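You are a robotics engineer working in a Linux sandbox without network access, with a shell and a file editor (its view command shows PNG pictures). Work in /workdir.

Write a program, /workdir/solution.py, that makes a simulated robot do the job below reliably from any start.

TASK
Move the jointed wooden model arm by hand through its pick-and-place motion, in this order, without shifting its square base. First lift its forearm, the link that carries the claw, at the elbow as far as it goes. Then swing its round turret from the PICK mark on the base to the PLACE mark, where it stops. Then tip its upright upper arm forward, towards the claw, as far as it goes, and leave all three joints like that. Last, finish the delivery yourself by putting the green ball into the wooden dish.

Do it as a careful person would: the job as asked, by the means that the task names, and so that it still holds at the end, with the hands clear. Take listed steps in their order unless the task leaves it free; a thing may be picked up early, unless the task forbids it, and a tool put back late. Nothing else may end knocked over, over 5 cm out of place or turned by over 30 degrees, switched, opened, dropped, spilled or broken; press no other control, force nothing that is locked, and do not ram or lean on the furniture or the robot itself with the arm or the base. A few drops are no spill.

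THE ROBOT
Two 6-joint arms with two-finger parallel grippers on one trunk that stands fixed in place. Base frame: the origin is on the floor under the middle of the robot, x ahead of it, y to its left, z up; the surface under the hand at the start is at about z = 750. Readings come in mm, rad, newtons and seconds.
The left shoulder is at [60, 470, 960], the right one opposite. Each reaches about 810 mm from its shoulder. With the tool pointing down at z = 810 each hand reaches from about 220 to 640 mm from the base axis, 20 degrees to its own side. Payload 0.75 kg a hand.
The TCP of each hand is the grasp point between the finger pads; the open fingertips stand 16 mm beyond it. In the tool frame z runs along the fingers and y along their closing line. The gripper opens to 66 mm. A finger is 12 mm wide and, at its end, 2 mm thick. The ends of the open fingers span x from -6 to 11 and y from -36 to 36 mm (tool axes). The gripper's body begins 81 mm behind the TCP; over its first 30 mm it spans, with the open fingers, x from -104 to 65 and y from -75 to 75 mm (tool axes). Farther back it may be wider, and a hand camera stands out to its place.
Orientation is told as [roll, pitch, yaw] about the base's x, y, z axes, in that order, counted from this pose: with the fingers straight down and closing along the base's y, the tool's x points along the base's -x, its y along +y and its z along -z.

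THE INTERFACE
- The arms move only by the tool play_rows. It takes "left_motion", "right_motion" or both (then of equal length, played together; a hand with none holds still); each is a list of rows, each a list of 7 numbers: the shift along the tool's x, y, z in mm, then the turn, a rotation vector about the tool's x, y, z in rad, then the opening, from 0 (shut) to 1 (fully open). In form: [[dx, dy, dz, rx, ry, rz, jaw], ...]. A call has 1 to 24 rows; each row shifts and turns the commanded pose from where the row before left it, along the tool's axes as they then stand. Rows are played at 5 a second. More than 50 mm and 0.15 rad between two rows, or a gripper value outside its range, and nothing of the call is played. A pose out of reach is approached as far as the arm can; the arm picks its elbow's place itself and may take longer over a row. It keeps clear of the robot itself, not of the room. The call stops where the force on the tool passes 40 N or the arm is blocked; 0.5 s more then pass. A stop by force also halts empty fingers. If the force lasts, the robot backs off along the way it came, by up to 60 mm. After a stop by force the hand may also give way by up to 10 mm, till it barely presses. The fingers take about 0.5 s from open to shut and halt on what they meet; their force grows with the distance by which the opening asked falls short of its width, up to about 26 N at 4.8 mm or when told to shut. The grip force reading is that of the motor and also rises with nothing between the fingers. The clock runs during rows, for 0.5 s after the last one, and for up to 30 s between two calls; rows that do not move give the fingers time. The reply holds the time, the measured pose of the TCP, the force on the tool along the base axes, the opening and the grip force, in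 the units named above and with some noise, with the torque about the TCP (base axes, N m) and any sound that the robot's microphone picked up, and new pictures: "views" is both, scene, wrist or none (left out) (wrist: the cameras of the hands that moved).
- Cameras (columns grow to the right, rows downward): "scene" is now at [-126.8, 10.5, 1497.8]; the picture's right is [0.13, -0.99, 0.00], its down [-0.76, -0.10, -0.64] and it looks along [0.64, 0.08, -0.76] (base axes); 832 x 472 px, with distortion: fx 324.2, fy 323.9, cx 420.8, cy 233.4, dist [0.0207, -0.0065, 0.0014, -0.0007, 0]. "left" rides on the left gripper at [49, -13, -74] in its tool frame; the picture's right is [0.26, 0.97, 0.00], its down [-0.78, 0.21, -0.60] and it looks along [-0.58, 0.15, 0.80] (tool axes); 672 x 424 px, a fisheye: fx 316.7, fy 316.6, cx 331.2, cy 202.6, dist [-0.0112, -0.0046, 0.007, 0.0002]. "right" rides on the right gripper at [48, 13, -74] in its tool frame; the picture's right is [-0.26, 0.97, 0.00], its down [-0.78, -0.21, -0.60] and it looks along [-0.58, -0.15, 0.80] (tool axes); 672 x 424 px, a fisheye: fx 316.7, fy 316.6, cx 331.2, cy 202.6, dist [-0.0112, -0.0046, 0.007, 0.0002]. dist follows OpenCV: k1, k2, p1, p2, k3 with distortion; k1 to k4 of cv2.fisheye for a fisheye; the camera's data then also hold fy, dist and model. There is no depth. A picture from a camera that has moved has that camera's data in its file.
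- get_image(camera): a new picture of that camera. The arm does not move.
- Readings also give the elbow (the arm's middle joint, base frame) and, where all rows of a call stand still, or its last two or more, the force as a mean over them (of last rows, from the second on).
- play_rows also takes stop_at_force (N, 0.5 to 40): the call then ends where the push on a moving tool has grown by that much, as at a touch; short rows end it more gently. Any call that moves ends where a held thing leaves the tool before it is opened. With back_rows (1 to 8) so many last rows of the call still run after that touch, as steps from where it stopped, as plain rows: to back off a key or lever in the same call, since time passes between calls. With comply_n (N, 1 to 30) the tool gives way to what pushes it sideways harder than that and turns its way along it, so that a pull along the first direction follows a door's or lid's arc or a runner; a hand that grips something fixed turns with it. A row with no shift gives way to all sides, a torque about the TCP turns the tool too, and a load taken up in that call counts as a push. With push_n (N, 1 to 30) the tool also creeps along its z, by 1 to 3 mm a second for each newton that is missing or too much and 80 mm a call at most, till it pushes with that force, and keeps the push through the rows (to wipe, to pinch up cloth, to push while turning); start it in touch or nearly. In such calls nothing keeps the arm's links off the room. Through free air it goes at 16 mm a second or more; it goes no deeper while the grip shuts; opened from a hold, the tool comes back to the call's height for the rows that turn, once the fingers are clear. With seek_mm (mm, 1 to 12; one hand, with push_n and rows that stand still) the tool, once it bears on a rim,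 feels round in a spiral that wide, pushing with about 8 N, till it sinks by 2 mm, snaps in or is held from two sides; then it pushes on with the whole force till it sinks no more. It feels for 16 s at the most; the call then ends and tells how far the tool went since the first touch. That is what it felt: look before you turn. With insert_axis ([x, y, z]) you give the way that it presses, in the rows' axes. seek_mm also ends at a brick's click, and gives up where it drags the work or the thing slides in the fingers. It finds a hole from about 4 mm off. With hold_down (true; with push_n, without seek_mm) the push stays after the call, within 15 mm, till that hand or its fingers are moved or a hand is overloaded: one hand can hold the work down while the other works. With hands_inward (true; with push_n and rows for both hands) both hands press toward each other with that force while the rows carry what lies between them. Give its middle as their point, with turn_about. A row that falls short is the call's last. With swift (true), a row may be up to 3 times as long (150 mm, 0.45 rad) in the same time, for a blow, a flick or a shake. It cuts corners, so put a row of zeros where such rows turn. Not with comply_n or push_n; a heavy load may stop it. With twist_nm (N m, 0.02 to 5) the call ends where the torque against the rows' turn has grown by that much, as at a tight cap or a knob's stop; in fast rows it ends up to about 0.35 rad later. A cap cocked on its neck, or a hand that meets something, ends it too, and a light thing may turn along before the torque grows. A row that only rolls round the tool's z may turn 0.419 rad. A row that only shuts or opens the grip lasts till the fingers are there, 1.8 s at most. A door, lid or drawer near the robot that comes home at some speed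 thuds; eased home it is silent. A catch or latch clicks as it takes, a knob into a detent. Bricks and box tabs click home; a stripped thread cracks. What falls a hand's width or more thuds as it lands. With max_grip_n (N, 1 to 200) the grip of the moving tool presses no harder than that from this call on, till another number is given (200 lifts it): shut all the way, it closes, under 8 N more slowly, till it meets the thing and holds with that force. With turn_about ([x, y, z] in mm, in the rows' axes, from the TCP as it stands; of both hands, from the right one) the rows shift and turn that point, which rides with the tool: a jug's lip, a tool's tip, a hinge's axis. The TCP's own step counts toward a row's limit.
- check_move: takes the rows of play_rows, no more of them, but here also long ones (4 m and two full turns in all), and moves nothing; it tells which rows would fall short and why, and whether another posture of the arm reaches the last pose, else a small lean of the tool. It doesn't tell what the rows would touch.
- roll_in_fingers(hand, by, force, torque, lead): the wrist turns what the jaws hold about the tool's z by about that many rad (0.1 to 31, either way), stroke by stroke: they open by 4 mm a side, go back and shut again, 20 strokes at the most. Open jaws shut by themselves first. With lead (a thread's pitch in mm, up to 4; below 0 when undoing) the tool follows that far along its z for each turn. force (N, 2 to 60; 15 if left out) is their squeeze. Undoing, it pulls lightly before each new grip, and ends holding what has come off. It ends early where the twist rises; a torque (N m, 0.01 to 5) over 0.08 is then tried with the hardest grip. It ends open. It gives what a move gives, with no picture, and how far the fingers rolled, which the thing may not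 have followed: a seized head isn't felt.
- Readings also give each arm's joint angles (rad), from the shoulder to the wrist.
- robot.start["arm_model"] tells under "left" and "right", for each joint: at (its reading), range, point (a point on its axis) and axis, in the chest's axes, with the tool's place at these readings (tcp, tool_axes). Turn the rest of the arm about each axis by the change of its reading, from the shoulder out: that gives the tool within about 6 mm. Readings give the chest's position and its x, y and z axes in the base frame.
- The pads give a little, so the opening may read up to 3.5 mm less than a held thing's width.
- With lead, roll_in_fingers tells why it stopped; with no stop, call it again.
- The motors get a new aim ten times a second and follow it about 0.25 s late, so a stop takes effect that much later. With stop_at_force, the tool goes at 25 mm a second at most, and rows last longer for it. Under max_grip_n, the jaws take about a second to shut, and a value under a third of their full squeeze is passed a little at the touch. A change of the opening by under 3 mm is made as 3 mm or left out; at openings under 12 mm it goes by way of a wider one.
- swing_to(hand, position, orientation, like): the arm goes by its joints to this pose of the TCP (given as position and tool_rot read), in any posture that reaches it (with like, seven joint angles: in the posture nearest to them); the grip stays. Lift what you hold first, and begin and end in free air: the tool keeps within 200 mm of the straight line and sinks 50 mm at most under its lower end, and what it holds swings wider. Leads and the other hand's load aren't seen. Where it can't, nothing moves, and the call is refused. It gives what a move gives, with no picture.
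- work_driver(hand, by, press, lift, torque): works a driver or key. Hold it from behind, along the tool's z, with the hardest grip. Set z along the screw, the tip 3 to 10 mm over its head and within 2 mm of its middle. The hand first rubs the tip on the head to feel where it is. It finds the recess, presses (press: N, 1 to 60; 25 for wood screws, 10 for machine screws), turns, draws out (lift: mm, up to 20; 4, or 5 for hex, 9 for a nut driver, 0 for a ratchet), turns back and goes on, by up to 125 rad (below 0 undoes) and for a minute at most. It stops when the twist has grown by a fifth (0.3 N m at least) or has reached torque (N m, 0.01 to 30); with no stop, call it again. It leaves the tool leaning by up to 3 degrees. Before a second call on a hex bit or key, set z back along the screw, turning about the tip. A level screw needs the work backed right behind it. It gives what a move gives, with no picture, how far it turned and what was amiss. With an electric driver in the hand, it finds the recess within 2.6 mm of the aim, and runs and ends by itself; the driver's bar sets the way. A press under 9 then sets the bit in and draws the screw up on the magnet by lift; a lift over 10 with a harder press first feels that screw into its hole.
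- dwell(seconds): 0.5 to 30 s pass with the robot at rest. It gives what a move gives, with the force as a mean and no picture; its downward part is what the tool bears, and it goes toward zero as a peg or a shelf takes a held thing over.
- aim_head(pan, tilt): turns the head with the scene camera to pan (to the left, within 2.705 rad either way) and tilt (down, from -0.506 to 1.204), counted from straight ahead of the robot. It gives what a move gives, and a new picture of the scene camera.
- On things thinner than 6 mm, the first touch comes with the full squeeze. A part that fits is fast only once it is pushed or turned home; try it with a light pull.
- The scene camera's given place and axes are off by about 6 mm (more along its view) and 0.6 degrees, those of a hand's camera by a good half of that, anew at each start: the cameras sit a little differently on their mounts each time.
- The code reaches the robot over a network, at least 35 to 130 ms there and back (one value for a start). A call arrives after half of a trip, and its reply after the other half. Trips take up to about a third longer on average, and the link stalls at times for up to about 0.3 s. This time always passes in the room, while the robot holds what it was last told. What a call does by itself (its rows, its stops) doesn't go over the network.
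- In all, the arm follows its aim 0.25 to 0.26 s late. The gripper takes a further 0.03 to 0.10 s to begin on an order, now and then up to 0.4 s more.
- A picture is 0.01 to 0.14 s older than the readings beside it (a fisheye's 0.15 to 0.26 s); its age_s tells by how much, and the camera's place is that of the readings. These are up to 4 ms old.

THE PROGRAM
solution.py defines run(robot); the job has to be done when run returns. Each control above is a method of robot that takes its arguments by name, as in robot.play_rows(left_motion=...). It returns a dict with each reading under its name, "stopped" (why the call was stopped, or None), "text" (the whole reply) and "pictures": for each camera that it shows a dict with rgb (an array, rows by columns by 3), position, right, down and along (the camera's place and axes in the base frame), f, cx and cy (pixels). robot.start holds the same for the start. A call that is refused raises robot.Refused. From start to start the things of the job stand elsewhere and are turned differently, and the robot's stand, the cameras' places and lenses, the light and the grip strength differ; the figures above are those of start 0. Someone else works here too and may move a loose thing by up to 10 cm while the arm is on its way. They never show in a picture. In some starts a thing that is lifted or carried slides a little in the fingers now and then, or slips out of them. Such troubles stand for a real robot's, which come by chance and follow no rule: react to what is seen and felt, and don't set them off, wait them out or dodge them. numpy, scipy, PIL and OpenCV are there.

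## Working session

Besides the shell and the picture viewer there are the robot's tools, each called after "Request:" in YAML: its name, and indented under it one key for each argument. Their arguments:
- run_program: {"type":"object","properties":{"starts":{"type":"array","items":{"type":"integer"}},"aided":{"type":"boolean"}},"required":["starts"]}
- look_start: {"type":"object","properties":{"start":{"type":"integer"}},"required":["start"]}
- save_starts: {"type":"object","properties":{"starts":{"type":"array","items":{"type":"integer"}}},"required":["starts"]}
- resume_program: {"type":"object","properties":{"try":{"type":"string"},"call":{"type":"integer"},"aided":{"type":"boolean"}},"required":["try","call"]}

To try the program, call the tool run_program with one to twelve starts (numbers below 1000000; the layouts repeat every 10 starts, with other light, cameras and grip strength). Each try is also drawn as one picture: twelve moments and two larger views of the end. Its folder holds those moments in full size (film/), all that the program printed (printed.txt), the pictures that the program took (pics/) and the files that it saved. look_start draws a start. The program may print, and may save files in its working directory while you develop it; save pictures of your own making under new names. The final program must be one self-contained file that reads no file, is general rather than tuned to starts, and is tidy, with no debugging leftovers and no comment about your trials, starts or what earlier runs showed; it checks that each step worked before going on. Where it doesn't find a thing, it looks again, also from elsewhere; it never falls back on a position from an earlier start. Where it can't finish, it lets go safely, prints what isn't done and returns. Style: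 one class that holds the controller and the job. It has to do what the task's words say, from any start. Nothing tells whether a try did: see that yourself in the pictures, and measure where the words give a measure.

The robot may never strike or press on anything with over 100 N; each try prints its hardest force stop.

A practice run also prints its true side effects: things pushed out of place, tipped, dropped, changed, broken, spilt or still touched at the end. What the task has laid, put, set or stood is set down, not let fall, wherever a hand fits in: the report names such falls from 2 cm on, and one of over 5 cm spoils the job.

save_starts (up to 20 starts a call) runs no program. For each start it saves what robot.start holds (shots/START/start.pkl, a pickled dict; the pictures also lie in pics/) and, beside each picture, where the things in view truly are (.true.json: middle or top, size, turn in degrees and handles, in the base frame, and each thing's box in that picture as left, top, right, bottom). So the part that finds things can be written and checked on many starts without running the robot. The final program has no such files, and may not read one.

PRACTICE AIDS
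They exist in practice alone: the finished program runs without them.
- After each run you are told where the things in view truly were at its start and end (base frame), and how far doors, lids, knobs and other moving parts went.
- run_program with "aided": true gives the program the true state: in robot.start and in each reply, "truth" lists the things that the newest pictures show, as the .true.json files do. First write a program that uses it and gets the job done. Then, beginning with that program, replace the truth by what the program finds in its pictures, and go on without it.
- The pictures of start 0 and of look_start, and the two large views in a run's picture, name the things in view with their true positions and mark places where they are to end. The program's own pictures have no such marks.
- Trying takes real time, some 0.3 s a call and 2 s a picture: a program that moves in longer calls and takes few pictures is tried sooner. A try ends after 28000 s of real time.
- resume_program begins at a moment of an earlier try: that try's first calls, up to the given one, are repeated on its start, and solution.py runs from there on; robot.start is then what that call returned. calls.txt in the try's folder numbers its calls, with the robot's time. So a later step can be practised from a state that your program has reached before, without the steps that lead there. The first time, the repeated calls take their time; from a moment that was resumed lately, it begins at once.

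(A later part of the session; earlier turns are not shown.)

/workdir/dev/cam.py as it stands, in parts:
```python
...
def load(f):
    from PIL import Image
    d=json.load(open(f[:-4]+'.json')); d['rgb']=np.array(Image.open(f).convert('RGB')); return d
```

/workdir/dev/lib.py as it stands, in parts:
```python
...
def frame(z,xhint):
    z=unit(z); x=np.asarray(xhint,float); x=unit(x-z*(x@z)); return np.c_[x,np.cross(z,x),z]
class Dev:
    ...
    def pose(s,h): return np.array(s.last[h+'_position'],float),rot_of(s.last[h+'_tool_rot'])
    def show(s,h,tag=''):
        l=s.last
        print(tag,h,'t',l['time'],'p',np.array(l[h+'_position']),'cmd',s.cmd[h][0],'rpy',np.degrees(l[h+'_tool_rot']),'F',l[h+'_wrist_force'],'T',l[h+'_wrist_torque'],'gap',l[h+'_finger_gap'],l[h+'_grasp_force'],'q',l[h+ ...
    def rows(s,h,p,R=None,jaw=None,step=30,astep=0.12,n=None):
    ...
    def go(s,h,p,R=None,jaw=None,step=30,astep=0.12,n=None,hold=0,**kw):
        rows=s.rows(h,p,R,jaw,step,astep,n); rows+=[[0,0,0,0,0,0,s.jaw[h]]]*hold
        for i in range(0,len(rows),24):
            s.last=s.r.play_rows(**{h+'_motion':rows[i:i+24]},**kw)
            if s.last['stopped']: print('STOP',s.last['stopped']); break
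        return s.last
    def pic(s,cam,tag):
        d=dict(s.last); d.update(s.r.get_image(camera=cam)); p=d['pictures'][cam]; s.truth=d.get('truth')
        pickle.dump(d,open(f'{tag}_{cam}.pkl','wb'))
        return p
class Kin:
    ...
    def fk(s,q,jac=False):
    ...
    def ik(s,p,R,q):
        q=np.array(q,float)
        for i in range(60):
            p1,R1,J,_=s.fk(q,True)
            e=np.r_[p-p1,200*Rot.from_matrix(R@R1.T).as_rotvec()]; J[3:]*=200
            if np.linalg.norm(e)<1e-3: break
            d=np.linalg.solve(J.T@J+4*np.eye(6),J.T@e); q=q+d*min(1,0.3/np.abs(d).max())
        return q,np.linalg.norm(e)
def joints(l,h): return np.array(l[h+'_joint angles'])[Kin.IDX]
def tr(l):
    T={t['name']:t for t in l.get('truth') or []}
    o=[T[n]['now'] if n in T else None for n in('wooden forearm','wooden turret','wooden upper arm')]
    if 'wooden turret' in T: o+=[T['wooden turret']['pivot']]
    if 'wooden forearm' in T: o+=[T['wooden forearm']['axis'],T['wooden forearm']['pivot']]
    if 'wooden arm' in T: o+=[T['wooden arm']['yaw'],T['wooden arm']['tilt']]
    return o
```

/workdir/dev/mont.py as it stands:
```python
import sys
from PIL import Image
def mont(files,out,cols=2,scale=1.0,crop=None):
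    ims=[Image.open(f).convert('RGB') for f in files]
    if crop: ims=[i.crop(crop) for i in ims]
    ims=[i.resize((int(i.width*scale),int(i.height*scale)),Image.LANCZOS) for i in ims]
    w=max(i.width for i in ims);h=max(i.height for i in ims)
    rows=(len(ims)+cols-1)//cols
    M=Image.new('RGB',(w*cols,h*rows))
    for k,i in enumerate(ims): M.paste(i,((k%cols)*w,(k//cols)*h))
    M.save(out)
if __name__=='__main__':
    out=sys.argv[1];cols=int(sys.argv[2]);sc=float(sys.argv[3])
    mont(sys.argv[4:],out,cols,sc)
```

Request:
run_program:
  starts: [4]
  aided: true

```text
start 4: the program ran to its end; ended at 39 s after 45 calls; force stops 0; side effects: arm elbow is still touched; arm claw is still touched; arm turret does not stay where it was left; picture: runs/004_start4/film.png
truly, at the start (base frame, mm): wooden forearm middle [543.0, 46.0, 946.0], turned to 21.9 degrees (shut 0.0, open 50.0); wooden turret middle [540.0, 163.0, 791.0], turned to 0.0 degrees (shut 0.0, open 90.0); wooden upper arm middle [540.0, 155.0, 884.0], turned to 25.0 degrees (shut 0.0, open 25.0); green ball middle [536.0, -43.0, 766.0], turned 37.0 degrees; wooden dish top [415.0, -101.0, 754.0], turned 56.0 degrees; upper wing nut middle [523.0, 150.0, 939.0], turned to -0.0 degrees (shut 0.0, open -180.0); cardboard chute middle [555.0, -706.0, 792.0], turned -90.0 degrees; blue claw tab middle [525.0, 3.0, 952.0], turned to -6.0 degrees (shut -6.0, open 16.0); lower wing nut middle [517.0, 160.0, 830.0], turned to 0.0 degrees (shut 0.0, open -180.0); lamp shade middle [564.0, -351.0, 1126.0], turned to -1.2 degrees (shut 0.0, open -35.0); wooden arm middle [540.0, 160.0, 762.0], turned -90.0 degrees; duct tape roll middle [682.0, -694.0, 777.0], turned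 -90.0 degrees; computer mouse middle [610.0, -875.0, 766.0], turned -98.0 degrees
truly, at the end (base frame, mm): wooden forearm middle [465.0, 83.0, 985.0], turned to 39.2 degrees (shut 0.0, open 50.0); wooden turret middle [505.0, 178.0, 796.0], turned to 36.8 degrees (shut 0.0, open 90.0); wooden upper arm middle [503.0, 174.0, 889.0], turned to 25.0 degrees (shut 0.0, open 25.0); green ball middle [536.0, -43.0, 766.0], turned 37.0 degrees; wooden dish top [415.0, -101.0, 754.0], turned 56.0 degrees; upper wing nut middle [487.0, 178.0, 944.0], turned to 0.0 degrees (shut 0.0, open -180.0); blue claw tab middle [433.0, 54.0, 1005.0], turned to -6.0 degrees (shut -6.0, open 16.0); lower wing nut middle [483.0, 186.0, 835.0], turned to 0.0 degrees (shut 0.0, open -180.0); wooden arm middle [503.0, 174.0, 767.0], turned -78.0 degrees; green ball seat middle [500.0, -80.0, 752.0], turned -90.0 degrees; yellow ball middle [600.0, -80.0, 770.0], turned -90.0 degrees; wooden dish middle [415.0, -101.0, 765.0], turned 56.0 degrees; yellow ball seat middle [600.0, -80.0, 752.0], turned -70.0 degrees; kitchen scale tare button middle [549.0, 388.0, 769.0], slid to -0.0 (shut 0.0, open 2.0); pencil middle [660.0, 320.0, 754.0], turned -10.0 degrees; cardboard chute middle [555.0, -706.0, 792.0], turned -90.0 degrees
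truly, parts that move: wooden forearm turns from 0 (shut) to 50 (open) degrees: 21.9 at the start, 21.9 to 39.2 on the way, 39.2 at the end; wooden turret turns from 0 (shut) to 90 (open) degrees: 0 at the start, 0 to 37.3 on the way, 36.8 at the end; wooden upper arm turns from 0 (shut) to 25 (open) degrees: 25 at the start, 25 to 25 on the way, 25 at the end; upper wing nut turns from 0 (shut) to -180 (open) degrees: -0 at the start, -0 to -0 on the way, 0 at the end; blue claw tab turns from -6 (shut) to 16 (open) degrees: -6 at the start, -6 to -6 on the way, -6 at the end; lower wing nut turns from 0 (shut) to -180 (open) degrees: 0 at the start, 0 to 0 on the way, 0 at the end; lamp shade turns from 0 (shut) to -35 (open) degrees: -1.2 at the start, -1.2 to -1.2 on the way, -1.2 at the end; kitchen scale tare button slides from 0 (shut) to 2 (open) mm: -0 at the start, -0 to -0 on the way, -0 at the end
01, 0.0], [541.0, 173.0, 950.0], -90.0, 7]
a56 [ -5. -56.   5. -19.   2.  -7.] [539.7  99.7 975.6]  [29.1, 0.0, 25.0, [541.0, 164.0, 789.0], [-1.0, -0.01, 0.0], [541.0, 175.0, 951.0], -90.0, 7]
a58 [ -6. -55.   6. -19.   0.  -7.] [539.7 100.9 978.5]  [31.5, -0.0, 25.0, [541.0, 164.0, 789.0], [-1.0, -0.01, 0.0], [541.0, 175.0, 951.0], -90.0, 7]
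a60 [ -7. -55.   6. -19.   1.  -6.] [539.8 102.5 981.4]  [33.3, -0.0, 25.0, [541.0, 164.0, 790.0], [-1.0, -0.01, 0.0], [541.0, 177.0, 952.0], -90.0, 8]
a62 [ -5. -55.   6. -19.   2.  -6.] [539.9 103.9 984. ]  [34.0, -0.0, 25.0, [541.0, 165.0, 791.0], [-1.0, -0.01, 0.0], [541.0, 179.0, 953.0], -90.0, 9]
a64 [ -5. -56.   6. -18.   1.  -6.] [540.1 105.4 985.9]  [34.1, -0.0, 25.0, [541.0, 165.0, 792.0], [-1.0, -0.01, 0.0], [541.0, 181.0, 953.0], -90.0, 9]
a66 [ -6. -58.   7. -18.   3.  -8.] [540.4 106.4 987.2]  [34.5, -0.0, 25.0, [541.0, 165.0, 792.0], [-1.0, -0.01, 0.0], [541.0, 183.0, 954.0], -89.0, 10]
a68 [ -5. -58.   4. -18.   2. -11.] [540.5 109.3 989. ]  [34.5, -0.0, 25.0, [542.0, 167.0, 793.0], [-1.0, -0.02, -0.01], [540.0, 185.0, 955.0], -89.0, 10]
a70 [ -4. -60.   3. -18.   2. -13.] [540.6 110.8 989.6]  [34.5, -0.0, 25.0, [542.0, 168.0, 794.0], [-1.0, -0.03, -0.01], [540.0, 187.0, 955.0], -88.0, 10]
a72 [ -4. -61.   3. -18.   3. -15.] [541.1 112.5 990.9]  [34.6, -0.0, 25.0, [542.0, 168.0, 795.0], [-1.0, -0.04, -0.01], [540.0, 188.0, 956.0], -88.0, 11]
a74 [ -2. -63.   4. -18.   3. -18.] [541.4 114.1 992.5]  [34.6, -0.0, 25.0, [541.0, 167.0, 796.0], [-1.0, -0.07, 0.0], [539.0, 190.0, 957.0], -86.0, 12]
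a76 [ -3. -62.   2. -18.   2. -18.] [541.  115.6 994.6]  [34.9, -0.0, 25.0, [539.0, 166.0, 797.0], [-0.99, -0.12, 0.0], [536.0, 191.0, 958.0], -83.0, 13]
a78 [ -4. -62.   6. -18.   3. -16.] [541.8 117.  998.1]  [36.6, -0.0, 25.0, [540.0, 166.0, 798.0], [-0.98, -0.2, -0.01], [532.0, 192.0, 959.0], -78.0, 13]
a80 [ -4. -62.   4. -19.   1. -17.] [ 541.2  118.3 1000.8]  [37.7, 0.0, 25.0, [538.0, 167.0, 799.0], [-0.96, -0.29, -0.02], [528.0, 193.0, 959.0], -74.0, 13]
a82 [ -4. -63.   4. -18.   2. -19.] [ 541.2  119.9 1002. ]  [38.0, 0.0, 25.0, [538.0, 169.0, 800.0], [-0.96, -0.29, -0.01], [528.0, 195.0, 960.0], -73.0, 13]
down [-1.  7. -9. -7. 14. -1.] [538.4 113.2 992.6]  [39.2, 3.5, 25.0, [540.0, 164.0, 794.0], [-0.97, -0.24, -0.01], [533.0, 185.0, 956.0], -73.0, 11]
out [  5. -53.   4. -10.  16.  -6.] [462.7 112.8 966.1]  [39.2, 37.3, 25.0, [504.0, 174.0, 782.0], [-0.91, 0.41, 0.0], [503.0, 171.0, 944.0], -77.0, 2]
```

```bash
cd /workdir; head -24 runs/004_start4/printed.txt | cut -c1-170; python3 dev/mont.py view/a.png 2 1 $(ls runs/004_start4/pics/*.png | tail -4)
```

```text
in [-4.  8. -9. -9. -6.  1.] [537.2  71.3 951.6]  [21.9, 0.0, 25.0, [540.0, 160.0, 777.0], [-1.0, 0.0, 0.0], [540.0, 150.0, 939.0], -90.0, 0]
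in [ -3. -16.  -2.  -4.  -8.  -0.] [538.7  70.7 950.7]  [22.1, 0.0, 25.0, [540.0, 160.0, 777.0], [-1.0, 0.0, 0.0], [540.0, 150.0, 939.0], -90.0, 0]
a16 [ -4. -21.   4.  -5.  -8.   2.] [538.8  70.7 950.7]  [22.1, 0.0, 25.0, [540.0, 160.0, 777.0], [-1.0, 0.0, 0.0], [540.0, 150.0, 939.0], -90.0, 0]
a18 [ -5. -28.   7.  -4.  -9.   3.] [539.1  70.7 950.4]  [22.1, 0.0, 25.0, [540.0, 160.0, 777.0], [-1.0, 0.0, 0.0], [540.0, 150.0, 939.0], -90.0, 0]
a20 [ -6. -36.  12.  -5.  -9.   4.] [539.1  70.8 950.3]  [22.1, 0.0, 25.0, [540.0, 160.0, 777.0], [-1.0, 0.0, 0.0], [540.0, 150.0, 939.0], -90.0, 0]
a22 [ -5. -41.  14.  -5.  -9.   3.] [539.4  71.8 950. ]  [22.1, 0.0, 25.0, [540.0, 160.0, 777.0], [-1.0, 0.0, 0.0], [540.0, 150.0, 939.0], -90.0, 0]
a24 [ -5. -44.  12.  -4.  -6.   1.] [539.2  72.7 950.3]  [22.1, 0.1, 25.0, [540.0, 160.0, 777.0], [-1.0, 0.0, 0.0], [540.0, 150.0, 939.0], -90.0, 0]
a26 [ -6. -46.  10.  -6.  -5.  -2.] [539.1  73.6 950.3]  [22.1, 0.1, 25.0, [540.0, 160.0, 777.0], [-1.0, 0.0, 0.0], [540.0, 150.0, 939.0], -90.0, 0]
a28 [ -6. -51.  11.  -6.  -5.  -2.] [538.7  74.2 950.5]  [22.1, 0.1, 25.0, [540.0, 160.0, 777.0], [-1.0, 0.0, 0.0], [540.0, 150.0, 939.0], -90.0, 0]
a30 [ -7. -54.   9.  -7.  -6.  -2.] [538.4  75.5 951.7]  [22.1, 0.2, 25.0, [540.0, 160.0, 777.0], [-1.0, 0.0, 0.0], [540.0, 151.0, 940.0], -90.0, 0]
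a32 [ -8. -53.   9.  -7.  -3.  -1.] [538.5  77.  953.2]  [22.2, 0.2, 25.0, [540.0, 160.0, 778.0], [-1.0, 0.0, 0.0], [540.0, 153.0, 941.0], -90.0, 1]
a34 [ -6. -51.   7.  -9.   2.  -3.] [538.7  79.1 954.8]  [22.2, -0.0, 25.0, [540.0, 161.0, 779.0], [-1.0, 0.0, 0.0], [540.0, 155.0, 942.0], -90.0, 1]
a36 [ -6. -54.   8. -10.   2.  -4.] [539.1  80.3 956.1]  [22.2, -0.0, 25.0, [540.0, 161.0, 780.0], [-1.0, 0.0, 0.0], [540.0, 156.0, 943.0], -90.0, 2]
a38 [ -5. -54.   6. -13.   2.  -5.] [538.9  83.1 958. ]  [22.3, -0.0, 25.0, [540.0, 161.0, 781.0], [-1.0, 0.0, 0.0], [540.0, 159.0, 944.0], -90.0, 3]
a40 [ -5. -55.   4. -14.   0.  -4.] [539.   84.9 959.4]  [22.3, -0.0, 25.0, [540.0, 162.0, 782.0], [-1.0, 0.0, 0.0], [540.0, 161.0, 945.0], -90.0, 3]
a42 [ -5. -54.   4. -15.   2.  -5.] [539.1  86.9 961. ]  [22.4, -0.0, 25.0, [540.0, 162.0, 783.0], [-1.0, 0.0, 0.0], [540.0, 163.0, 946.0], -90.0, 4]
a44 [ -5. -54.   2. -16.   3.  -5.] [539.1  88.8 963.3]  [23.2, -0.0, 25.0, [540.0, 162.0, 784.0], [-1.0, 0.0, 0.0], [540.0, 165.0, 947.0], -90.0, 4]
a46 [ -6. -53.   3. -18.   3.  -4.] [539.1  90.5 965.1]  [23.9, -0.0, 25.0, [540.0, 162.0, 785.0], [-1.0, 0.0, 0.0], [540.0, 167.0, 947.0], -90.0, 5]
a48 [ -5. -56.   6. -18.   3.  -4.] [539.3  92.5 966.7]  [24.1, -0.0, 25.0, [540.0, 163.0, 786.0], [-1.0, 0.0, 0.0], [540.0, 168.0, 948.0], -90.0, 5]
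a50 [ -6. -56.   7. -20.   3.  -3.] [539.5  94.3 969.2]  [25.5, -0.0, 25.0, [540.0, 163.0, 786.0], [-1.0, 0.0, 0.0], [540.0, 170.0, 949.0], -90.0, 6]
a52 [ -5. -57.   6. -18.   3.  -5.] [539.9  96.2 970.8]  [25.8, -0.0, 25.0, [541.0, 163.0, 787.0], [-1.0, -0.01, 0.0], [541.0, 172.0, 950.0], -90.0, 6]
a54 [ -5. -55.   4. -18.   2.  -5.] [539.9  98.3 973.7]  [27.9, 0.0, 25.0, [541.0, 163.0, 788.0], [-1.0, -0.01, 0.0], [541.0, 173.0, 950.0], -90.0, 7]
a56 [ -5. -56.   5. -19.   2.  -7.] [539.7  99.7 975.6]  [29.1, 0.0, 25.0, [541.0, 164.0, 789.0], [-1.0, -0.01, 0.0], [541.0, 175.0, 951.0], -90.0, 7]
a58 [ -6. -55.   6. -19.   0.  -7.] [539.7 100.9 978.5]  [31.5, -0.0, 25.0, [541.0, 164.0, 789.0], [-1.0, -0.01, 0.0], [541.0, 175.0, 951.0], -90.0, 7]
```

View /workdir/view/a.png

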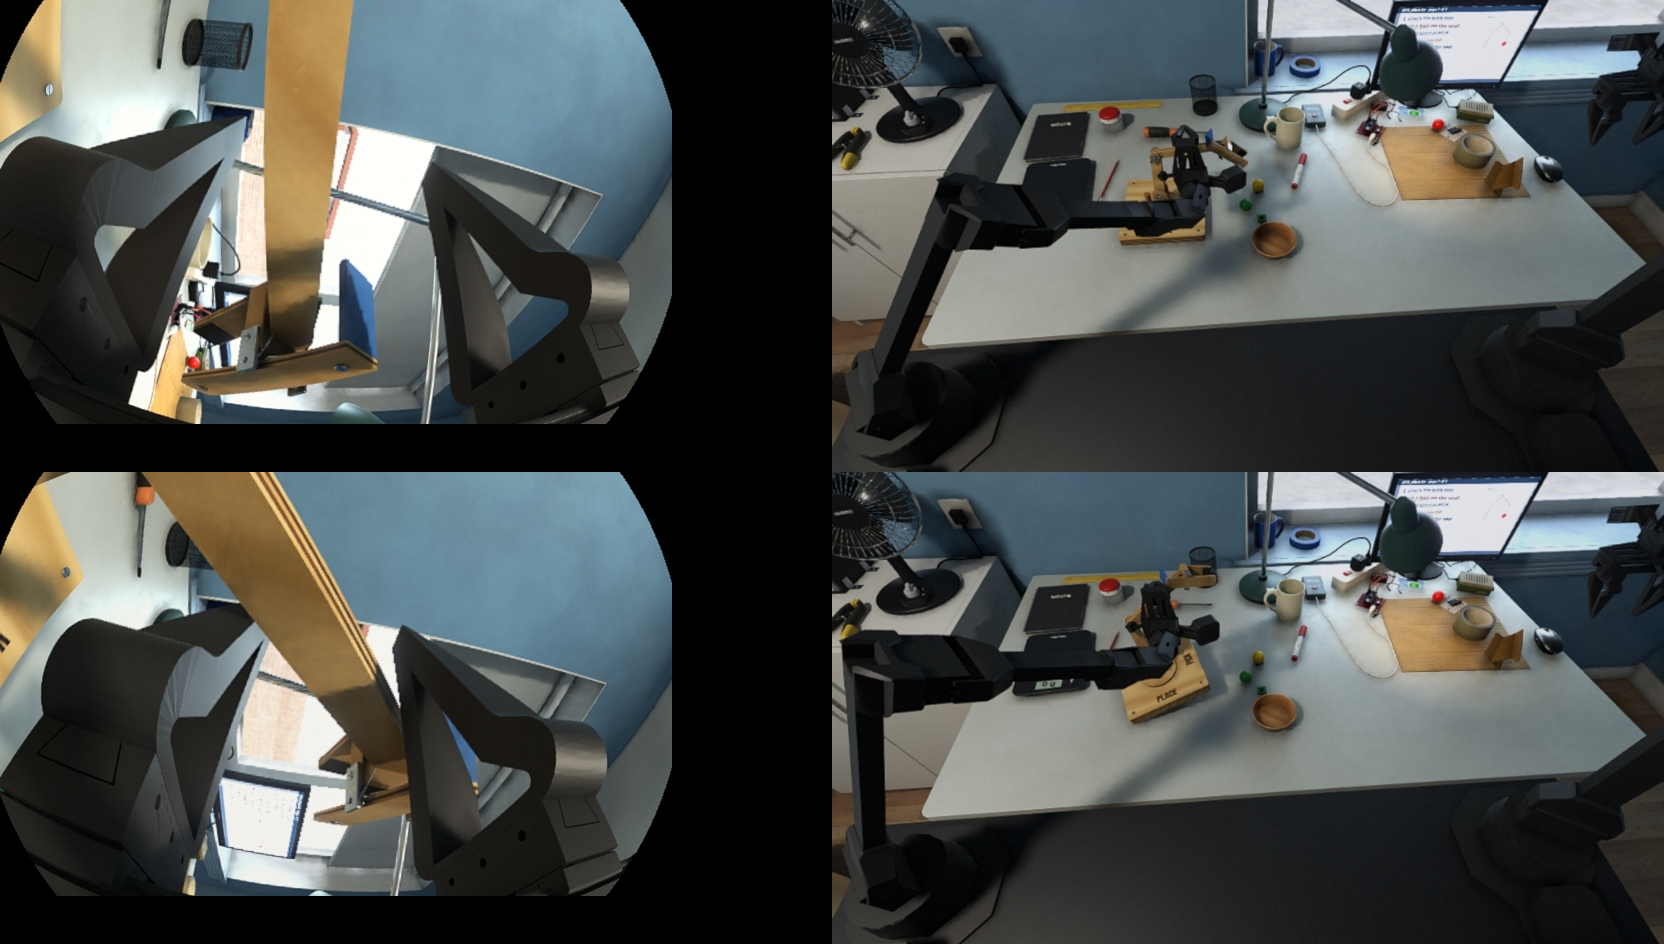

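```bash
cd /workdir; python3 - <<'E'
import sys; sys.path.insert(0,'dev')
from lib import *
np.set_printoptions(precision=3)
st=pickle.load(open('shots/4/start.pkl','rb')); K=Kin(st,'left')
L=pickle.load(open('runs/003_start4/log.pkl','rb'))[4:-3]
D=[];T=[]
for tag,cmd,l,qc in L:
    q=joints(l,'left'); p,R,J,_=K.fk(q,True); J[:3]/=1000
    T.append(J.T@np.r_[l['left_wrist_force'],l['left_wrist_torque']]); D.append(qc-q)
D=np.array(D);T=np.array(T)
for j in range(6):
    a=np.polyfit(D[:,j],T[:,j],1); b=np.polyfit(T[:,j],D[:,j],1); print(j,a,1/b[0],np.corrcoef(D[:,j],T[:,j])[0,1],T[:,j].min(),T[:,j].max())
E
cat > dev/e4.py <<'E'
def run(robot):
    d=Dev(robot); K={h:Kin(robot.start,h) for h in('left','right')}
    d.go('right',(300,-400,1050),frame((0,0.3,-1),(-1,0,0)))
    d.go('right',(280,-200,1020),frame((0,1,-0.1),(0,0,1)))
    d.go('right',(300,-130,1020),frame((0,1,0.2),(0,0,1)))
    d.go('left',(300,130,950),frame((0,0,-1),(-1,0,0)),jaw=0); d.pic('right','a'); d.show('right')
    d.go('left',(300,130,950),frame((0,0,-1),(0,1,0)),jaw=0); d.pic('right','b')
    d.go('left',(300,130,950),frame((0,0,-1),(0,1,0)),jaw=1,hold=3); d.pic('right','c')
    d.go('left',(300,130,950),frame((0,0,-1),(0,-1,0)),jaw=0.4); d.pic('right','d')
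    print(robot.check_move(left_motion=d.rows('left',(300,-150,950),n=6))['text'])
E
cat dev/lib.py dev/e4.py > solution.py
```

```text
0 [-167.412   -0.624] -2881.9542349215103 -0.2410182189439472 -2.7970123453392475 2.0803197425116564
1 [-161.398   -1.398] -178.34089584998395 -0.9513128605344564 -2.7380041764824536 4.992900137045282
2 [-156.459    0.589] -373.4814194320501 -0.6472415891752881 -2.1557740517006785 1.9082824108606549
3 [-39.111  -0.094] -935.2908124091316 -0.20449162128548137 -1.1797198804853055 1.3588000293380227
4 [-117.534    0.539] -1220.823979995649 -0.310280488725127 -2.7590019358475364 2.5648568489591637
5 [-2.175  0.012] -104.64771145490748 -0.1441739851924778 -0.08061786198645414 0.10649773059711344
```

Request:
run_program:
  starts: [4]

```text
start 4: the program ran to its end; ended at 21 s after 13 calls; force stops 0; side effects: none; picture: runs/005_start4/film.png
truly, at the start (base frame, mm): wooden forearm middle [543.0, 46.0, 946.0], turned to 21.9 degrees (shut 0.0, open 50.0); wooden turret middle [540.0, 163.0, 791.0], turned to 0.0 degrees (shut 0.0, open 90.0); wooden upper arm middle [540.0, 155.0, 884.0], turned to 25.0 degrees (shut 0.0, open 25.0); green ball middle [536.0, -43.0, 766.0], turned 37.0 degrees; wooden dish top [415.0, -101.0, 754.0], turned 56.0 degrees; upper wing nut middle [523.0, 150.0, 939.0], turned to -0.0 degrees (shut 0.0, open -180.0); cardboard chute middle [555.0, -706.0, 792.0], turned -90.0 degrees; blue claw tab middle [525.0, 3.0, 952.0], turned to -6.0 degrees (shut -6.0, open 16.0); lower wing nut middle [517.0, 160.0, 830.0], turned to 0.0 degrees (shut 0.0, open -180.0); lamp shade middle [564.0, -351.0, 1126.0], turned to -1.2 degrees (shut 0.0, open -35.0); wooden arm middle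 [540.0, 160.0, 762.0], turned -90.0 degrees; duct tape roll middle [682.0, -694.0, 777.0], turned -90.0 degrees; computer mouse middle [610.0, -875.0, 766.0], turned -98.0 degrees
truly, at the end (base frame, mm): wooden forearm middle [543.0, 46.0, 946.0], turned to 21.9 degrees (shut 0.0, open 50.0); wooden turret middle [540.0, 163.0, 791.0], turned to 0.0 degrees (shut 0.0, open 90.0); wooden upper arm middle [540.0, 155.0, 884.0], turned to 25.0 degrees (shut 0.0, open 25.0); green ball middle [536.0, -43.0, 766.0], turned 37.0 degrees; wooden dish top [415.0, -101.0, 754.0], turned 56.0 degrees; upper wing nut middle [523.0, 150.0, 939.0], turned to -0.0 degrees (shut 0.0, open -180.0); lower wing nut middle [517.0, 160.0, 830.0], turned to 0.0 degrees (shut 0.0, open -180.0); blue claw tab middle [525.0, 3.0, 952.0], turned to -6.0 degrees (shut -6.0, open 16.0); wooden dish middle [415.0, -101.0, 765.0], turned 56.0 degrees; wooden arm middle [540.0, 160.0, 762.0], turned -90.0 degrees; green ball seat middle [500.0, -80.0, 752.0], turned -90.0 degrees; lamp shade middle [564.0, -351.0, 1126.0], turned to -1.2 degrees (shut 0.0, open -35.0); kitchen scale tare button middle [549.0, 388.0, 769.0], slid to -0.0 (shut 0.0, open 2.0); yellow ball middle [600.0, -80.0, 770.0], turned -90.0 degrees; yellow ball seat middle [600.0, -80.0, 752.0], turned -70.0 degrees; pencil middle [660.0, 320.0, 754.0], turned -10.0 degrees
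truly, parts that move: wooden forearm turns from 0 (shut) to 50 (open) degrees: 21.9 at the start, 21.9 to 21.9 on the way, 21.9 at the end; wooden turret turns from 0 (shut) to 90 (open) degrees: 0 at the start, 0 to 0 on the way, 0 at the end; wooden upper arm turns from 0 (shut) to 25 (open) degrees: 25 at the start, 25 to 25 on the way, 25 at the end; upper wing nut turns from 0 (shut) to -180 (open) degrees: -0 at the start, -0 to -0 on the way, -0 at the end; blue claw tab turns from -6 (shut) to 16 (open) degrees: -6 at the start, -6 to -6 on the way, -6 at the end; lower wing nut turns from 0 (shut) to -180 (open) degrees: 0 at the start, 0 to 0 on the way, 0 at the end; lamp shade turns from 0 (shut) to -35 (open) degrees: -1.2 at the start, -1.2 to -1.2 on the way, -1.2 at the end; kitchen scale tare button slides from 0 (shut) to 2 (open) mm: -0 at the start, -0 to -0 on the way, -0 at the end
 right t 9.7 p [ 298.9 -131.6 1014.5] cmd [ 300. -130. 1020.] rpy [179.1  80.1  89.1] F [-7.7, -5.1, 5.7] T [-0.36, 0.06, -0.06] gap 65.9 0.1 q [0.536, 0.229, 0.0, 2.382, 2.122, 1.466, 0.45] stop None
left hand would fall short: row 3, 4, 5, 6 (row 3: joint 6 at its end (1 is at the shoulder); short by 12.0 mm and 0.017 rad; no clear posture reaches the last pose from here)
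```

```bash
cd /workdir; python3 - <<'E'
from PIL import Image
import numpy as np,glob
fs=sorted(glob.glob('runs/005_start4/pics/*_right.png'))[1:]
M=Image.new('RGB',(1344,848))
for k,f in enumerate(fs):
    a=np.array(Image.open(f).convert('RGB'))/255.
    M.paste(Image.fromarray((255*a**.55).astype(np.uint8)),(672*(k%2),424*(k//2)))
M.save('view/a.png')
E
```

```text
(no output)
```

View /workdir/view/a.png

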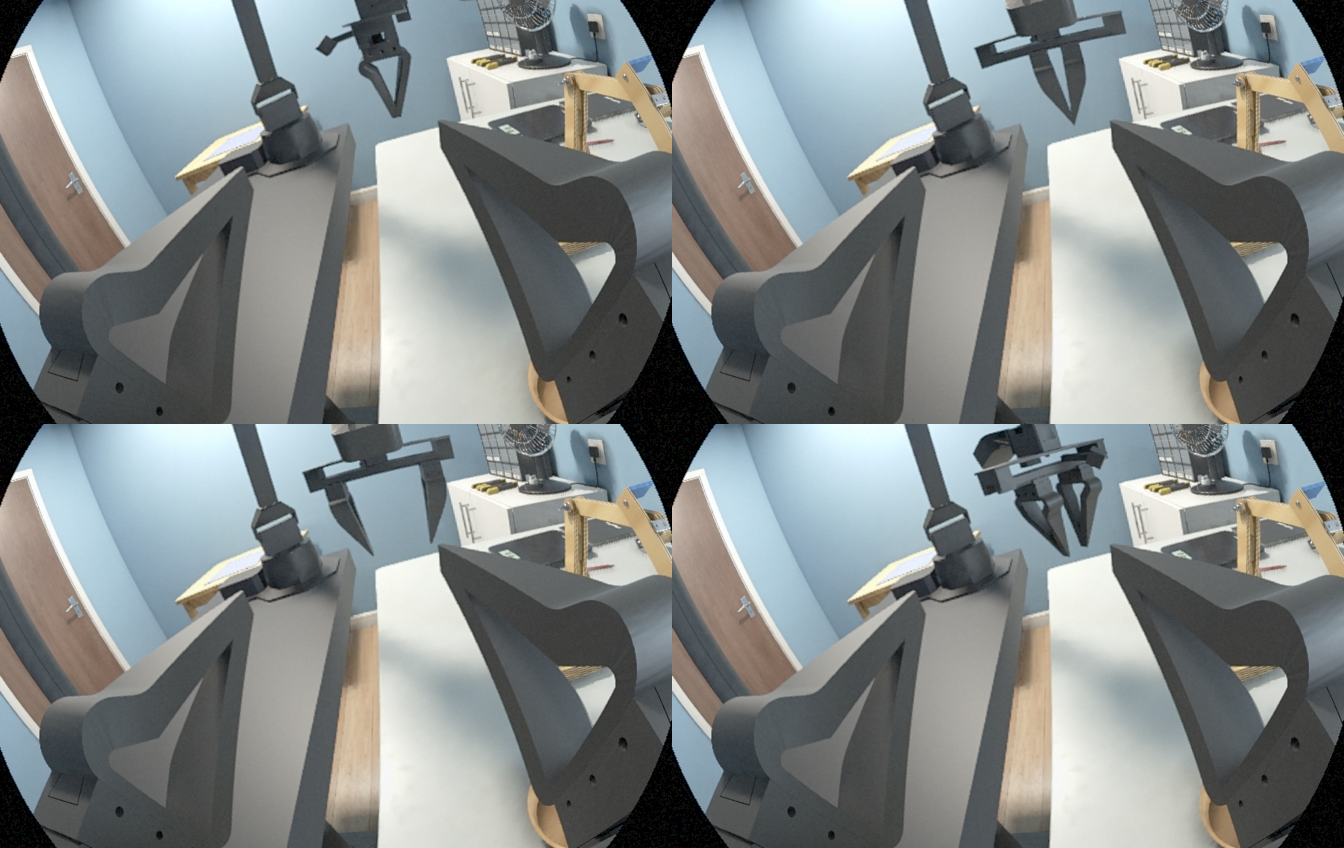

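```bash
cd /workdir; cat > dev/e5.py <<'E'
def run(robot):
    d=Dev(robot); h='left'; K=Kin(robot.start,h)
    def rec(tag):
        l=d.last; q=joints(l,h); qc,e=K.ik(*d.cmd[h],q)
        print(tag,np.round((qc-q)*1000),d.pose(h)[0],l['stopped'] or '',tr(l))
    B=np.array([490,210,750.])
    d.go('right',(250,-250,1050))
    R=frame((0,-0.36,-1),(-1,0,0))
    d.go(h,B+(-60,-60,290),R,jaw=0); d.go(h,B+(35,-95,290),R); d.go(h,B+(35,-95,192),R); d.pic(h,'a'); rec('in')
    for a in np.arange(-18,36,2.0):
        a=np.radians(a); d.go(h,B+(-95*np.sin(a),-95*np.cos(a),192)); rec(f'a{np.degrees(a):.0f}')
    d.go(h,d.cmd[h][0]+(25,-15,0)); d.go(h,d.cmd[h][0]+(0,0,100)); rec('up'); d.pic('scene','b')
    R=frame((0.8,-0.3,-0.3),(0,0,1))
    d.go(h,B+(-60,60,290)); d.go(h,B+(-40,70,200),R); d.go(h,B+(10,45,165),R); d.pic(h,'c'); rec('in')
    T={t['name']:t for t in d.truth}; ax=np.array(T['wooden forearm']['axis']); f=np.cross([0,0,1],ax); P=np.array(T['wooden turret']['pivot'])+[0,0,53]
    for a in np.arange(-20,22,2.0):
        a=np.radians(a); d.go(h,P+f*85*np.sin(a)+[0,0,85*np.cos(a)]); rec(f'b{np.degrees(a):.0f}')
    d.pic('scene','d')
    d.go(h,d.cmd[h][0]-40*f); rec('back')
E
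cat dev/lib.py dev/e5.py > solution.py
```

```text
(no output)
```

Request:
run_program:
  starts: [6]
  aided: true

```text
start 6: the program ran to its end; ended at 55 s after 62 calls; force stops 0; side effects: none; picture: runs/006_start6/film.png
truly, at the start (base frame, mm): wooden forearm middle [493.0, 96.0, 946.0], turned to 21.9 degrees (shut 0.0, open 50.0); wooden turret middle [490.0, 213.0, 791.0], turned to 0.0 degrees (shut 0.0, open 90.0); wooden upper arm middle [490.0, 205.0, 884.0], turned to 25.0 degrees (shut 0.0, open 25.0); green ball middle [453.0, 35.0, 766.0], turned 103.0 degrees; wooden dish top [332.0, -77.0, 754.0], turned -70.0 degrees; blue claw tab middle [475.0, 52.0, 952.0], turned to -6.0 degrees (shut -6.0, open 16.0); upper wing nut middle [473.0, 200.0, 939.0], turned to -0.0 degrees (shut 0.0, open -180.0); lamp shade middle [476.0, -204.0, 1127.0], turned to -0.0 degrees (shut 0.0, open -35.0); lower wing nut middle [467.0, 210.0, 830.0], turned to 0.0 degrees (shut 0.0, open -180.0); wooden dish middle [332.0, -77.0, 765.0], turned -70.0 degrees; green ball seat middle [450.0, -30.0, 752.0], turned -90.0 degrees; lamp arm middle [643.0, -109.0, 1189.0], turned to -0.0 degrees (shut 0.0, open 30.0); wooden arm middle [490.0, 210.0, 762.0], turned -90.0 degrees; yellow ball middle [550.0, -30.0, 770.0], turned -90.0 degrees; yellow ball seat middle [550.0, -30.0, 752.0], turned -70.0 degrees; kitchen scale tare button middle [499.0, 438.0, 769.0], slid to -0.0 (shut 0.0, open 2.0)
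truly, at the end (base frame, mm): wooden forearm middle [389.0, 156.0, 945.0], turned to 21.6 degrees (shut 0.0, open 50.0); wooden turret middle [493.0, 211.0, 791.0], turned to 63.3 degrees (shut 0.0, open 90.0); wooden upper arm middle [485.0, 208.0, 884.0], turned to 24.7 degrees (shut 0.0, open 25.0); green ball middle [453.0, 35.0, 766.0], turned 103.0 degrees; wooden dish top [332.0, -77.0, 754.0], turned -70.0 degrees; upper wing nut middle [473.0, 220.0, 939.0], turned to 0.0 degrees (shut 0.0, open -180.0); wooden arm middle [490.0, 210.0, 762.0], turned -90.0 degrees; blue claw tab middle [342.0, 152.0, 950.0], turned to -6.0 degrees (shut -6.0, open 16.0); pencil middle [610.0, 370.0, 754.0], turned -10.0 degrees; kitchen scale tare button middle [499.0, 438.0, 769.0], slid to -0.0 (shut 0.0, open 2.0); lamp shade middle [476.0, -204.0, 1127.0], turned to -0.0 degrees (shut 0.0, open -35.0); kitchen scale middle [580.0, 500.0, 759.0], turned -85.0 degrees; yellow ball middle [550.0, -30.0, 770.0], turned -90.0 degrees; green ball seat middle [450.0, -30.0, 752.0], turned -90.0 degrees; wooden dish middle [332.0, -77.0, 765.0], turned -70.0 degrees; cross screwdriver middle [800.0, 190.0, 765.0], turned -90.0 degrees
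truly, parts that move: wooden forearm turns from 0 (shut) to 50 (open) degrees: 21.9 at the start, 21.6 to 21.9 on the way, 21.6 at the end; wooden turret turns from 0 (shut) to 90 (open) degrees: 0 at the start, 0 to 63.3 on the way, 63.3 at the end; wooden upper arm turns from 0 (shut) to 25 (open) degrees: 25 at the start, 24.7 to 25 on the way, 24.7 at the end; blue claw tab turns from -6 (shut) to 16 (open) degrees: -6 at the start, -6 to -6 on the way, -6 at the end; upper wing nut turns from 0 (shut) to -180 (open) degrees: -0 at the start, -0 to -0 on the way, 0 at the end; lamp shade turns from 0 (shut) to -35 (open) degrees: -0 at the start, -0 to -0 on the way, -0 at the end; lower wing nut turns from 0 (shut) to -180 (open) degrees: 0 at the start, 0 to 0 on the way, 0 at the end; lamp arm turns from 0 (shut) to 30 (open) degrees: -0 at the start, -0 to -0 on the way, -0 at the end
490.    4. -182.] [481.5 252.6 915.4]  [21.6, 63.3, 24.7, [490.0, 210.0, 777.0], [-0.45, 0.89, 0.0], [481.0, 205.0, 939.0], -90.0, 0]
b-6 [ 165.   90. -140.  497.    1. -182.] [479.3 251.1 914.8]  [21.6, 63.3, 24.7, [490.0, 210.0, 777.0], [-0.45, 0.89, 0.0], [481.0, 205.0, 939.0], -90.0, 0]
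b-4 [ 172.   88. -144.  510.    0. -188.] [476.8 251.1 913.9]  [21.6, 63.3, 24.7, [490.0, 210.0, 777.0], [-0.45, 0.89, 0.0], [481.0, 205.0, 939.0], -90.0, 0]
b-2 [ 178.   94. -143.  526.    4. -203.] [474.4 250.5 915.6]  [21.6, 63.3, 24.7, [490.0, 210.0, 777.0], [-0.45, 0.89, 0.0], [481.0, 205.0, 939.0], -90.0, 0]
b0 [ 185.   91. -140.  537.    8. -208.] [474.1 250.4 915.5]  [21.6, 63.3, 24.7, [490.0, 210.0, 777.0], [-0.45, 0.89, 0.0], [481.0, 205.0, 939.0], -90.0, 0]
b2 [ 190.   94. -144.  546.   12. -213.] [471.2 250.3 915.2]  [21.6, 63.3, 24.7, [490.0, 210.0, 777.0], [-0.45, 0.89, 0.0], [481.0, 205.0, 939.0], -90.0, 0]
b4 [ 194.   94. -148.  555.    7. -216.] [468.4 249.7 914.9]  [21.6, 63.3, 24.7, [490.0, 210.0, 777.0], [-0.45, 0.89, 0.0], [481.0, 205.0, 939.0], -90.0, 0]
b6 [ 202.   94. -152.  567.    5. -221.] [465.7 250.1 913.7]  [21.6, 63.3, 24.7, [490.0, 210.0, 777.0], [-0.45, 0.89, 0.0], [481.0, 205.0, 939.0], -90.0, 0]
b8 [ 208.  100. -156.  585.   10. -234.] [462.8 249.4 914. ]  [21.6, 63.3, 24.7, [490.0, 210.0, 777.0], [-0.45, 0.89, 0.0], [481.0, 205.0, 939.0], -90.0, 0]
b10 [ 217.   99. -152.  597.   16. -238.] [462.6 249.4 914.2]  [21.6, 63.3, 24.7, [490.0, 210.0, 777.0], [-0.45, 0.89, 0.0], [481.0, 205.0, 939.0], -90.0, 0]
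b12 [ 223.  103. -154.  602.   19. -241.] [460.5 249.5 914.1]  [21.6, 63.3, 24.7, [490.0, 210.0, 777.0], [-0.45, 0.89, 0.0], [481.0, 205.0, 939.0], -90.0, 0]
b14 [ 225.  103. -157.  604.   20. -239.] [458.2 249.  913.3]  [21.6, 63.3, 24.7, [490.0, 210.0, 777.0], [-0.45, 0.89, 0.0], [481.0, 205.0, 939.0], -90.0, 0]
b16 [ 232.  105. -162.  613.   16. -238.] [455.  249.  912.1]  [21.6, 63.3, 24.7, [490.0, 210.0, 777.0], [-0.45, 0.89, 0.0], [481.0, 205.0, 939.0], -90.0, 0]
b18 [ 240.  105. -165.  625.   12. -242.] [453.  249.2 911.6]  [21.6, 63.3, 24.7, [490.0, 210.0, 777.0], [-0.45, 0.89, 0.0], [481.0, 205.0, 939.0], -90.0, 0]
b20 [ 246.  109. -168.  635.   13. -242.] [450.8 248.8 911.8]  [21.6, 63.3, 24.7, [490.0, 210.0, 777.0], [-0.45, 0.89, 0.0], [481.0, 205.0, 939.0], -90.0, 0]
back [ 201.  119. -137.  591.    5. -238.] [483.4 256.  923.7]  [21.6, 63.3, 24.7, [490.0, 210.0, 777.0], [-0.45, 0.89, 0.0], [481.0, 205.0, 939.0], -90.0, 0]
```

```bash
cd /workdir; head -34 runs/006_start6/printed.txt | cut -c1-150; python3 dev/mont.py view/a.png 2 1 $(ls runs/006_start6/pics/*.png | tail -4)
```

```text
in [ -6. -25. -13.   3.   3.  -2.] [521.2 115.  923.7]  [21.9, 0.0, 25.0, [490.0, 210.0, 777.0], [-1.0, 0.0, 0.0], [490.0, 200.0, 939.0], -90.0, 0]
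a-18 [ -8. -24. -20.   4.   8.  -2.] [514.7 119.  921.3]  [21.9, 0.0, 25.0, [490.0, 210.0, 777.0], [-1.0, 0.0, 0.0], [490.0, 200.0, 939.0], -90.0, 0]
a-16 [ -3. -27. -17.   4.   7.   0.] [513.2 120.  921.3]  [21.9, 0.0, 25.0, [490.0, 210.0, 777.0], [-1.0, 0.0, 0.0], [490.0, 200.0, 939.0], -90.0, 0]
a-14 [  2. -29. -13.   4.   5.   2.] [511.8 120.4 921.9]  [21.9, 0.2, 25.0, [490.0, 210.0, 777.0], [-1.0, 0.0, 0.0], [490.0, 200.0, 939.0], -90.0, 0]
a-12 [  3. -25. -18.   4.   7.   4.] [508.6 120.7 922.2]  [21.9, 3.6, 25.0, [490.0, 210.0, 777.0], [-1.0, 0.06, 0.0], [489.0, 200.0, 939.0], -90.0, 0]
a-10 [  4. -24. -19.   4.   8.   5.] [505.5 120.5 922.5]  [21.9, 6.9, 25.0, [490.0, 210.0, 777.0], [-0.99, 0.12, 0.0], [489.0, 200.0, 939.0], -90.0, 0
a-8 [  2. -19. -26.   4.  12.   7.] [501.  120.3 922.6]  [21.9, 11.4, 25.0, [490.0, 210.0, 777.0], [-0.98, 0.2, 0.0], [488.0, 200.0, 939.0], -90.0, 0]
a-6 [  5. -18. -30.   4.  14.   8.] [498.3 120.6 922.8]  [21.8, 14.6, 25.0, [490.0, 210.0, 777.0], [-0.97, 0.25, 0.0], [488.0, 200.0, 939.0], -90.0, 0
a-4 [  3. -18. -29.   4.  12.   8.] [494.5 120.2 923. ]  [21.8, 18.2, 24.9, [490.0, 210.0, 777.0], [-0.95, 0.31, 0.0], [487.0, 201.0, 939.0], -90.0, 0
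a-2 [  2. -18. -27.   4.  12.   7.] [490.9 119.2 923.2]  [21.8, 21.4, 24.9, [490.0, 210.0, 777.0], [-0.93, 0.36, 0.0], [486.0, 201.0, 939.0], -90.0, 0
a0 [  1. -22. -18.   4.   8.   3.] [487.4 117.6 923.7]  [21.8, 23.5, 24.9, [490.0, 210.0, 777.0], [-0.92, 0.4, 0.0], [486.0, 201.0, 939.0], -90.0, 0]
a2 [ -1. -27. -12.   4.   6.   1.] [484.5 116.6 923.4]  [21.8, 26.0, 24.9, [490.0, 210.0, 777.0], [-0.9, 0.44, 0.0], [486.0, 201.0, 939.0], -90.0, 0]
a4 [ -1. -21. -22.   5.  11.   2.] [480.2 117.5 923.9]  [21.8, 30.0, 24.9, [490.0, 210.0, 777.0], [-0.87, 0.5, 0.0], [485.0, 201.0, 939.0], -90.0, 0]
a6 [ -0. -23. -16.   5.   7.   3.] [477.9 118.1 924.1]  [21.8, 31.9, 24.9, [490.0, 210.0, 777.0], [-0.85, 0.53, 0.0], [485.0, 201.0, 939.0], -90.0, 0]
a8 [ -0. -23. -16.   5.   7.   3.] [474.1 118.4 924.5]  [21.8, 34.6, 24.9, [490.0, 210.0, 777.0], [-0.82, 0.57, 0.0], [484.0, 202.0, 939.0], -90.0, 0]
a10 [ -1. -23. -15.   4.   7.   2.] [471.3 118.5 924.6]  [21.7, 36.9, 24.9, [490.0, 210.0, 777.0], [-0.8, 0.6, 0.0], [484.0, 202.0, 939.0], -90.0, 0]
a12 [  0. -23. -15.   4.   7.   3.] [468.5 119.8 924.9]  [21.7, 39.5, 24.9, [490.0, 210.0, 777.0], [-0.77, 0.64, 0.0], [484.0, 202.0, 939.0], -90.0, 0
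a14 [  1. -20. -20.   3.  10.   2.] [464.8 121.4 924.9]  [21.7, 42.8, 24.8, [490.0, 210.0, 777.0], [-0.73, 0.68, 0.0], [483.0, 203.0, 939.0], -90.0, 0
a16 [  1. -20. -22.   3.  10.   2.] [461.6 122.5 925. ]  [21.7, 45.4, 24.8, [490.0, 210.0, 777.0], [-0.7, 0.71, 0.0], [483.0, 203.0, 939.0], -90.0, 0]
a18 [  0. -22. -19.   4.  11.   2.] [458.6 122.3 924.3]  [21.7, 47.5, 24.8, [490.0, 210.0, 777.0], [-0.67, 0.74, 0.0], [483.0, 203.0, 939.0], -90.0, 0
a20 [  0. -20. -20.   3.  10.   1.] [455.  123.8 924.9]  [21.7, 50.1, 24.8, [490.0, 210.0, 777.0], [-0.64, 0.77, 0.0], [482.0, 203.0, 939.0], -90.0, 0
a22 [  2. -22. -15.   3.   6.   0.] [452.6 124.8 925.6]  [21.7, 51.6, 24.8, [490.0, 210.0, 777.0], [-0.62, 0.78, 0.0], [482.0, 204.0, 939.0], -90.0, 0
a24 [ -1. -19. -17.   3.   6.  -1.] [448.7 126.3 926.5]  [21.7, 53.9, 24.8, [490.0, 210.0, 777.0], [-0.59, 0.81, 0.0], [482.0, 204.0, 939.0], -90.0, 0
a26 [  0. -19. -16.   4.   7.  -1.] [446.1 128.  926.9]  [21.6, 55.7, 24.8, [490.0, 210.0, 777.0], [-0.56, 0.83, 0.0], [482.0, 204.0, 939.0], -90.0, 0
a28 [  2. -20. -15.   3.   6.  -0.] [443.7 129.4 926.9]  [21.6, 57.8, 24.8, [490.0, 210.0, 777.0], [-0.53, 0.85, 0.0], [481.0, 204.0, 939.0], -90.0, 0
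a30 [ -1. -22. -12.   3.   6.  -2.] [440.2 129.6 926.8]  [21.6, 59.5, 24.7, [490.0, 210.0, 777.0], [-0.51, 0.86, 0.0], [481.0, 205.0, 939.0], -90.0, 0
a32 [ -0. -19. -13.   2.   4.  -3.] [436.8 131.9 928. ]  [21.6, 61.3, 24.7, [490.0, 210.0, 777.0], [-0.48, 0.88, 0.0], [481.0, 205.0, 939.0], -90.0, 0
a34 [  0. -19. -14.   1.   5.  -0.] [434.3 133.5 928.1]  [21.6, 63.3, 24.7, [490.0, 210.0, 777.0], [-0.45, 0.89, 0.0], [481.0, 205.0, 939.0], -90.0, 0
up [ -5.  10. -63.  -2.  29.   9.] [ 455.8  117.  1027. ]  [21.6, 63.3, 24.7, [490.0, 210.0, 777.0], [-0.45, 0.89, 0.0], [481.0, 205.0, 939.0], -90.0,
in [ 67.  48. -37. 315.  25. -61.] [489.  254.4 922.3]  [21.6, 63.3, 24.7, [490.0, 210.0, 777.0], [-0.45, 0.89, 0.0], [481.0, 205.0, 939.0], -90.0, 0]
b-20 [ 127.  123. -149.  423.   -4. -132.] [490.  253.8 922.4]  [21.6, 63.3, 24.7, [490.0, 210.0, 777.0], [-0.45, 0.89, 0.0], [481.0, 205.0, 939.0], -
b-18 [ 132.  117. -141.  432.   -3. -138.] [490.  253.3 922.7]  [21.6, 63.3, 24.7, [490.0, 210.0, 777.0], [-0.45, 0.89, 0.0], [481.0, 205.0, 939.0], -
b-16 [ 140.  111. -138.  442.   -3. -143.] [489.6 253.2 922.6]  [21.6, 63.3, 24.7, [490.0, 210.0, 777.0], [-0.45, 0.89, 0.0], [481.0, 205.0, 939.0], -
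b-14 [ 146.  106. -138.  467.   -1. -166.] [487.2 252.1 920.4]  [21.6, 63.3, 24.7, [490.0, 210.0, 777.0], [-0.45, 0.89, 0.0], [481.0, 205.0, 939.0], -
```

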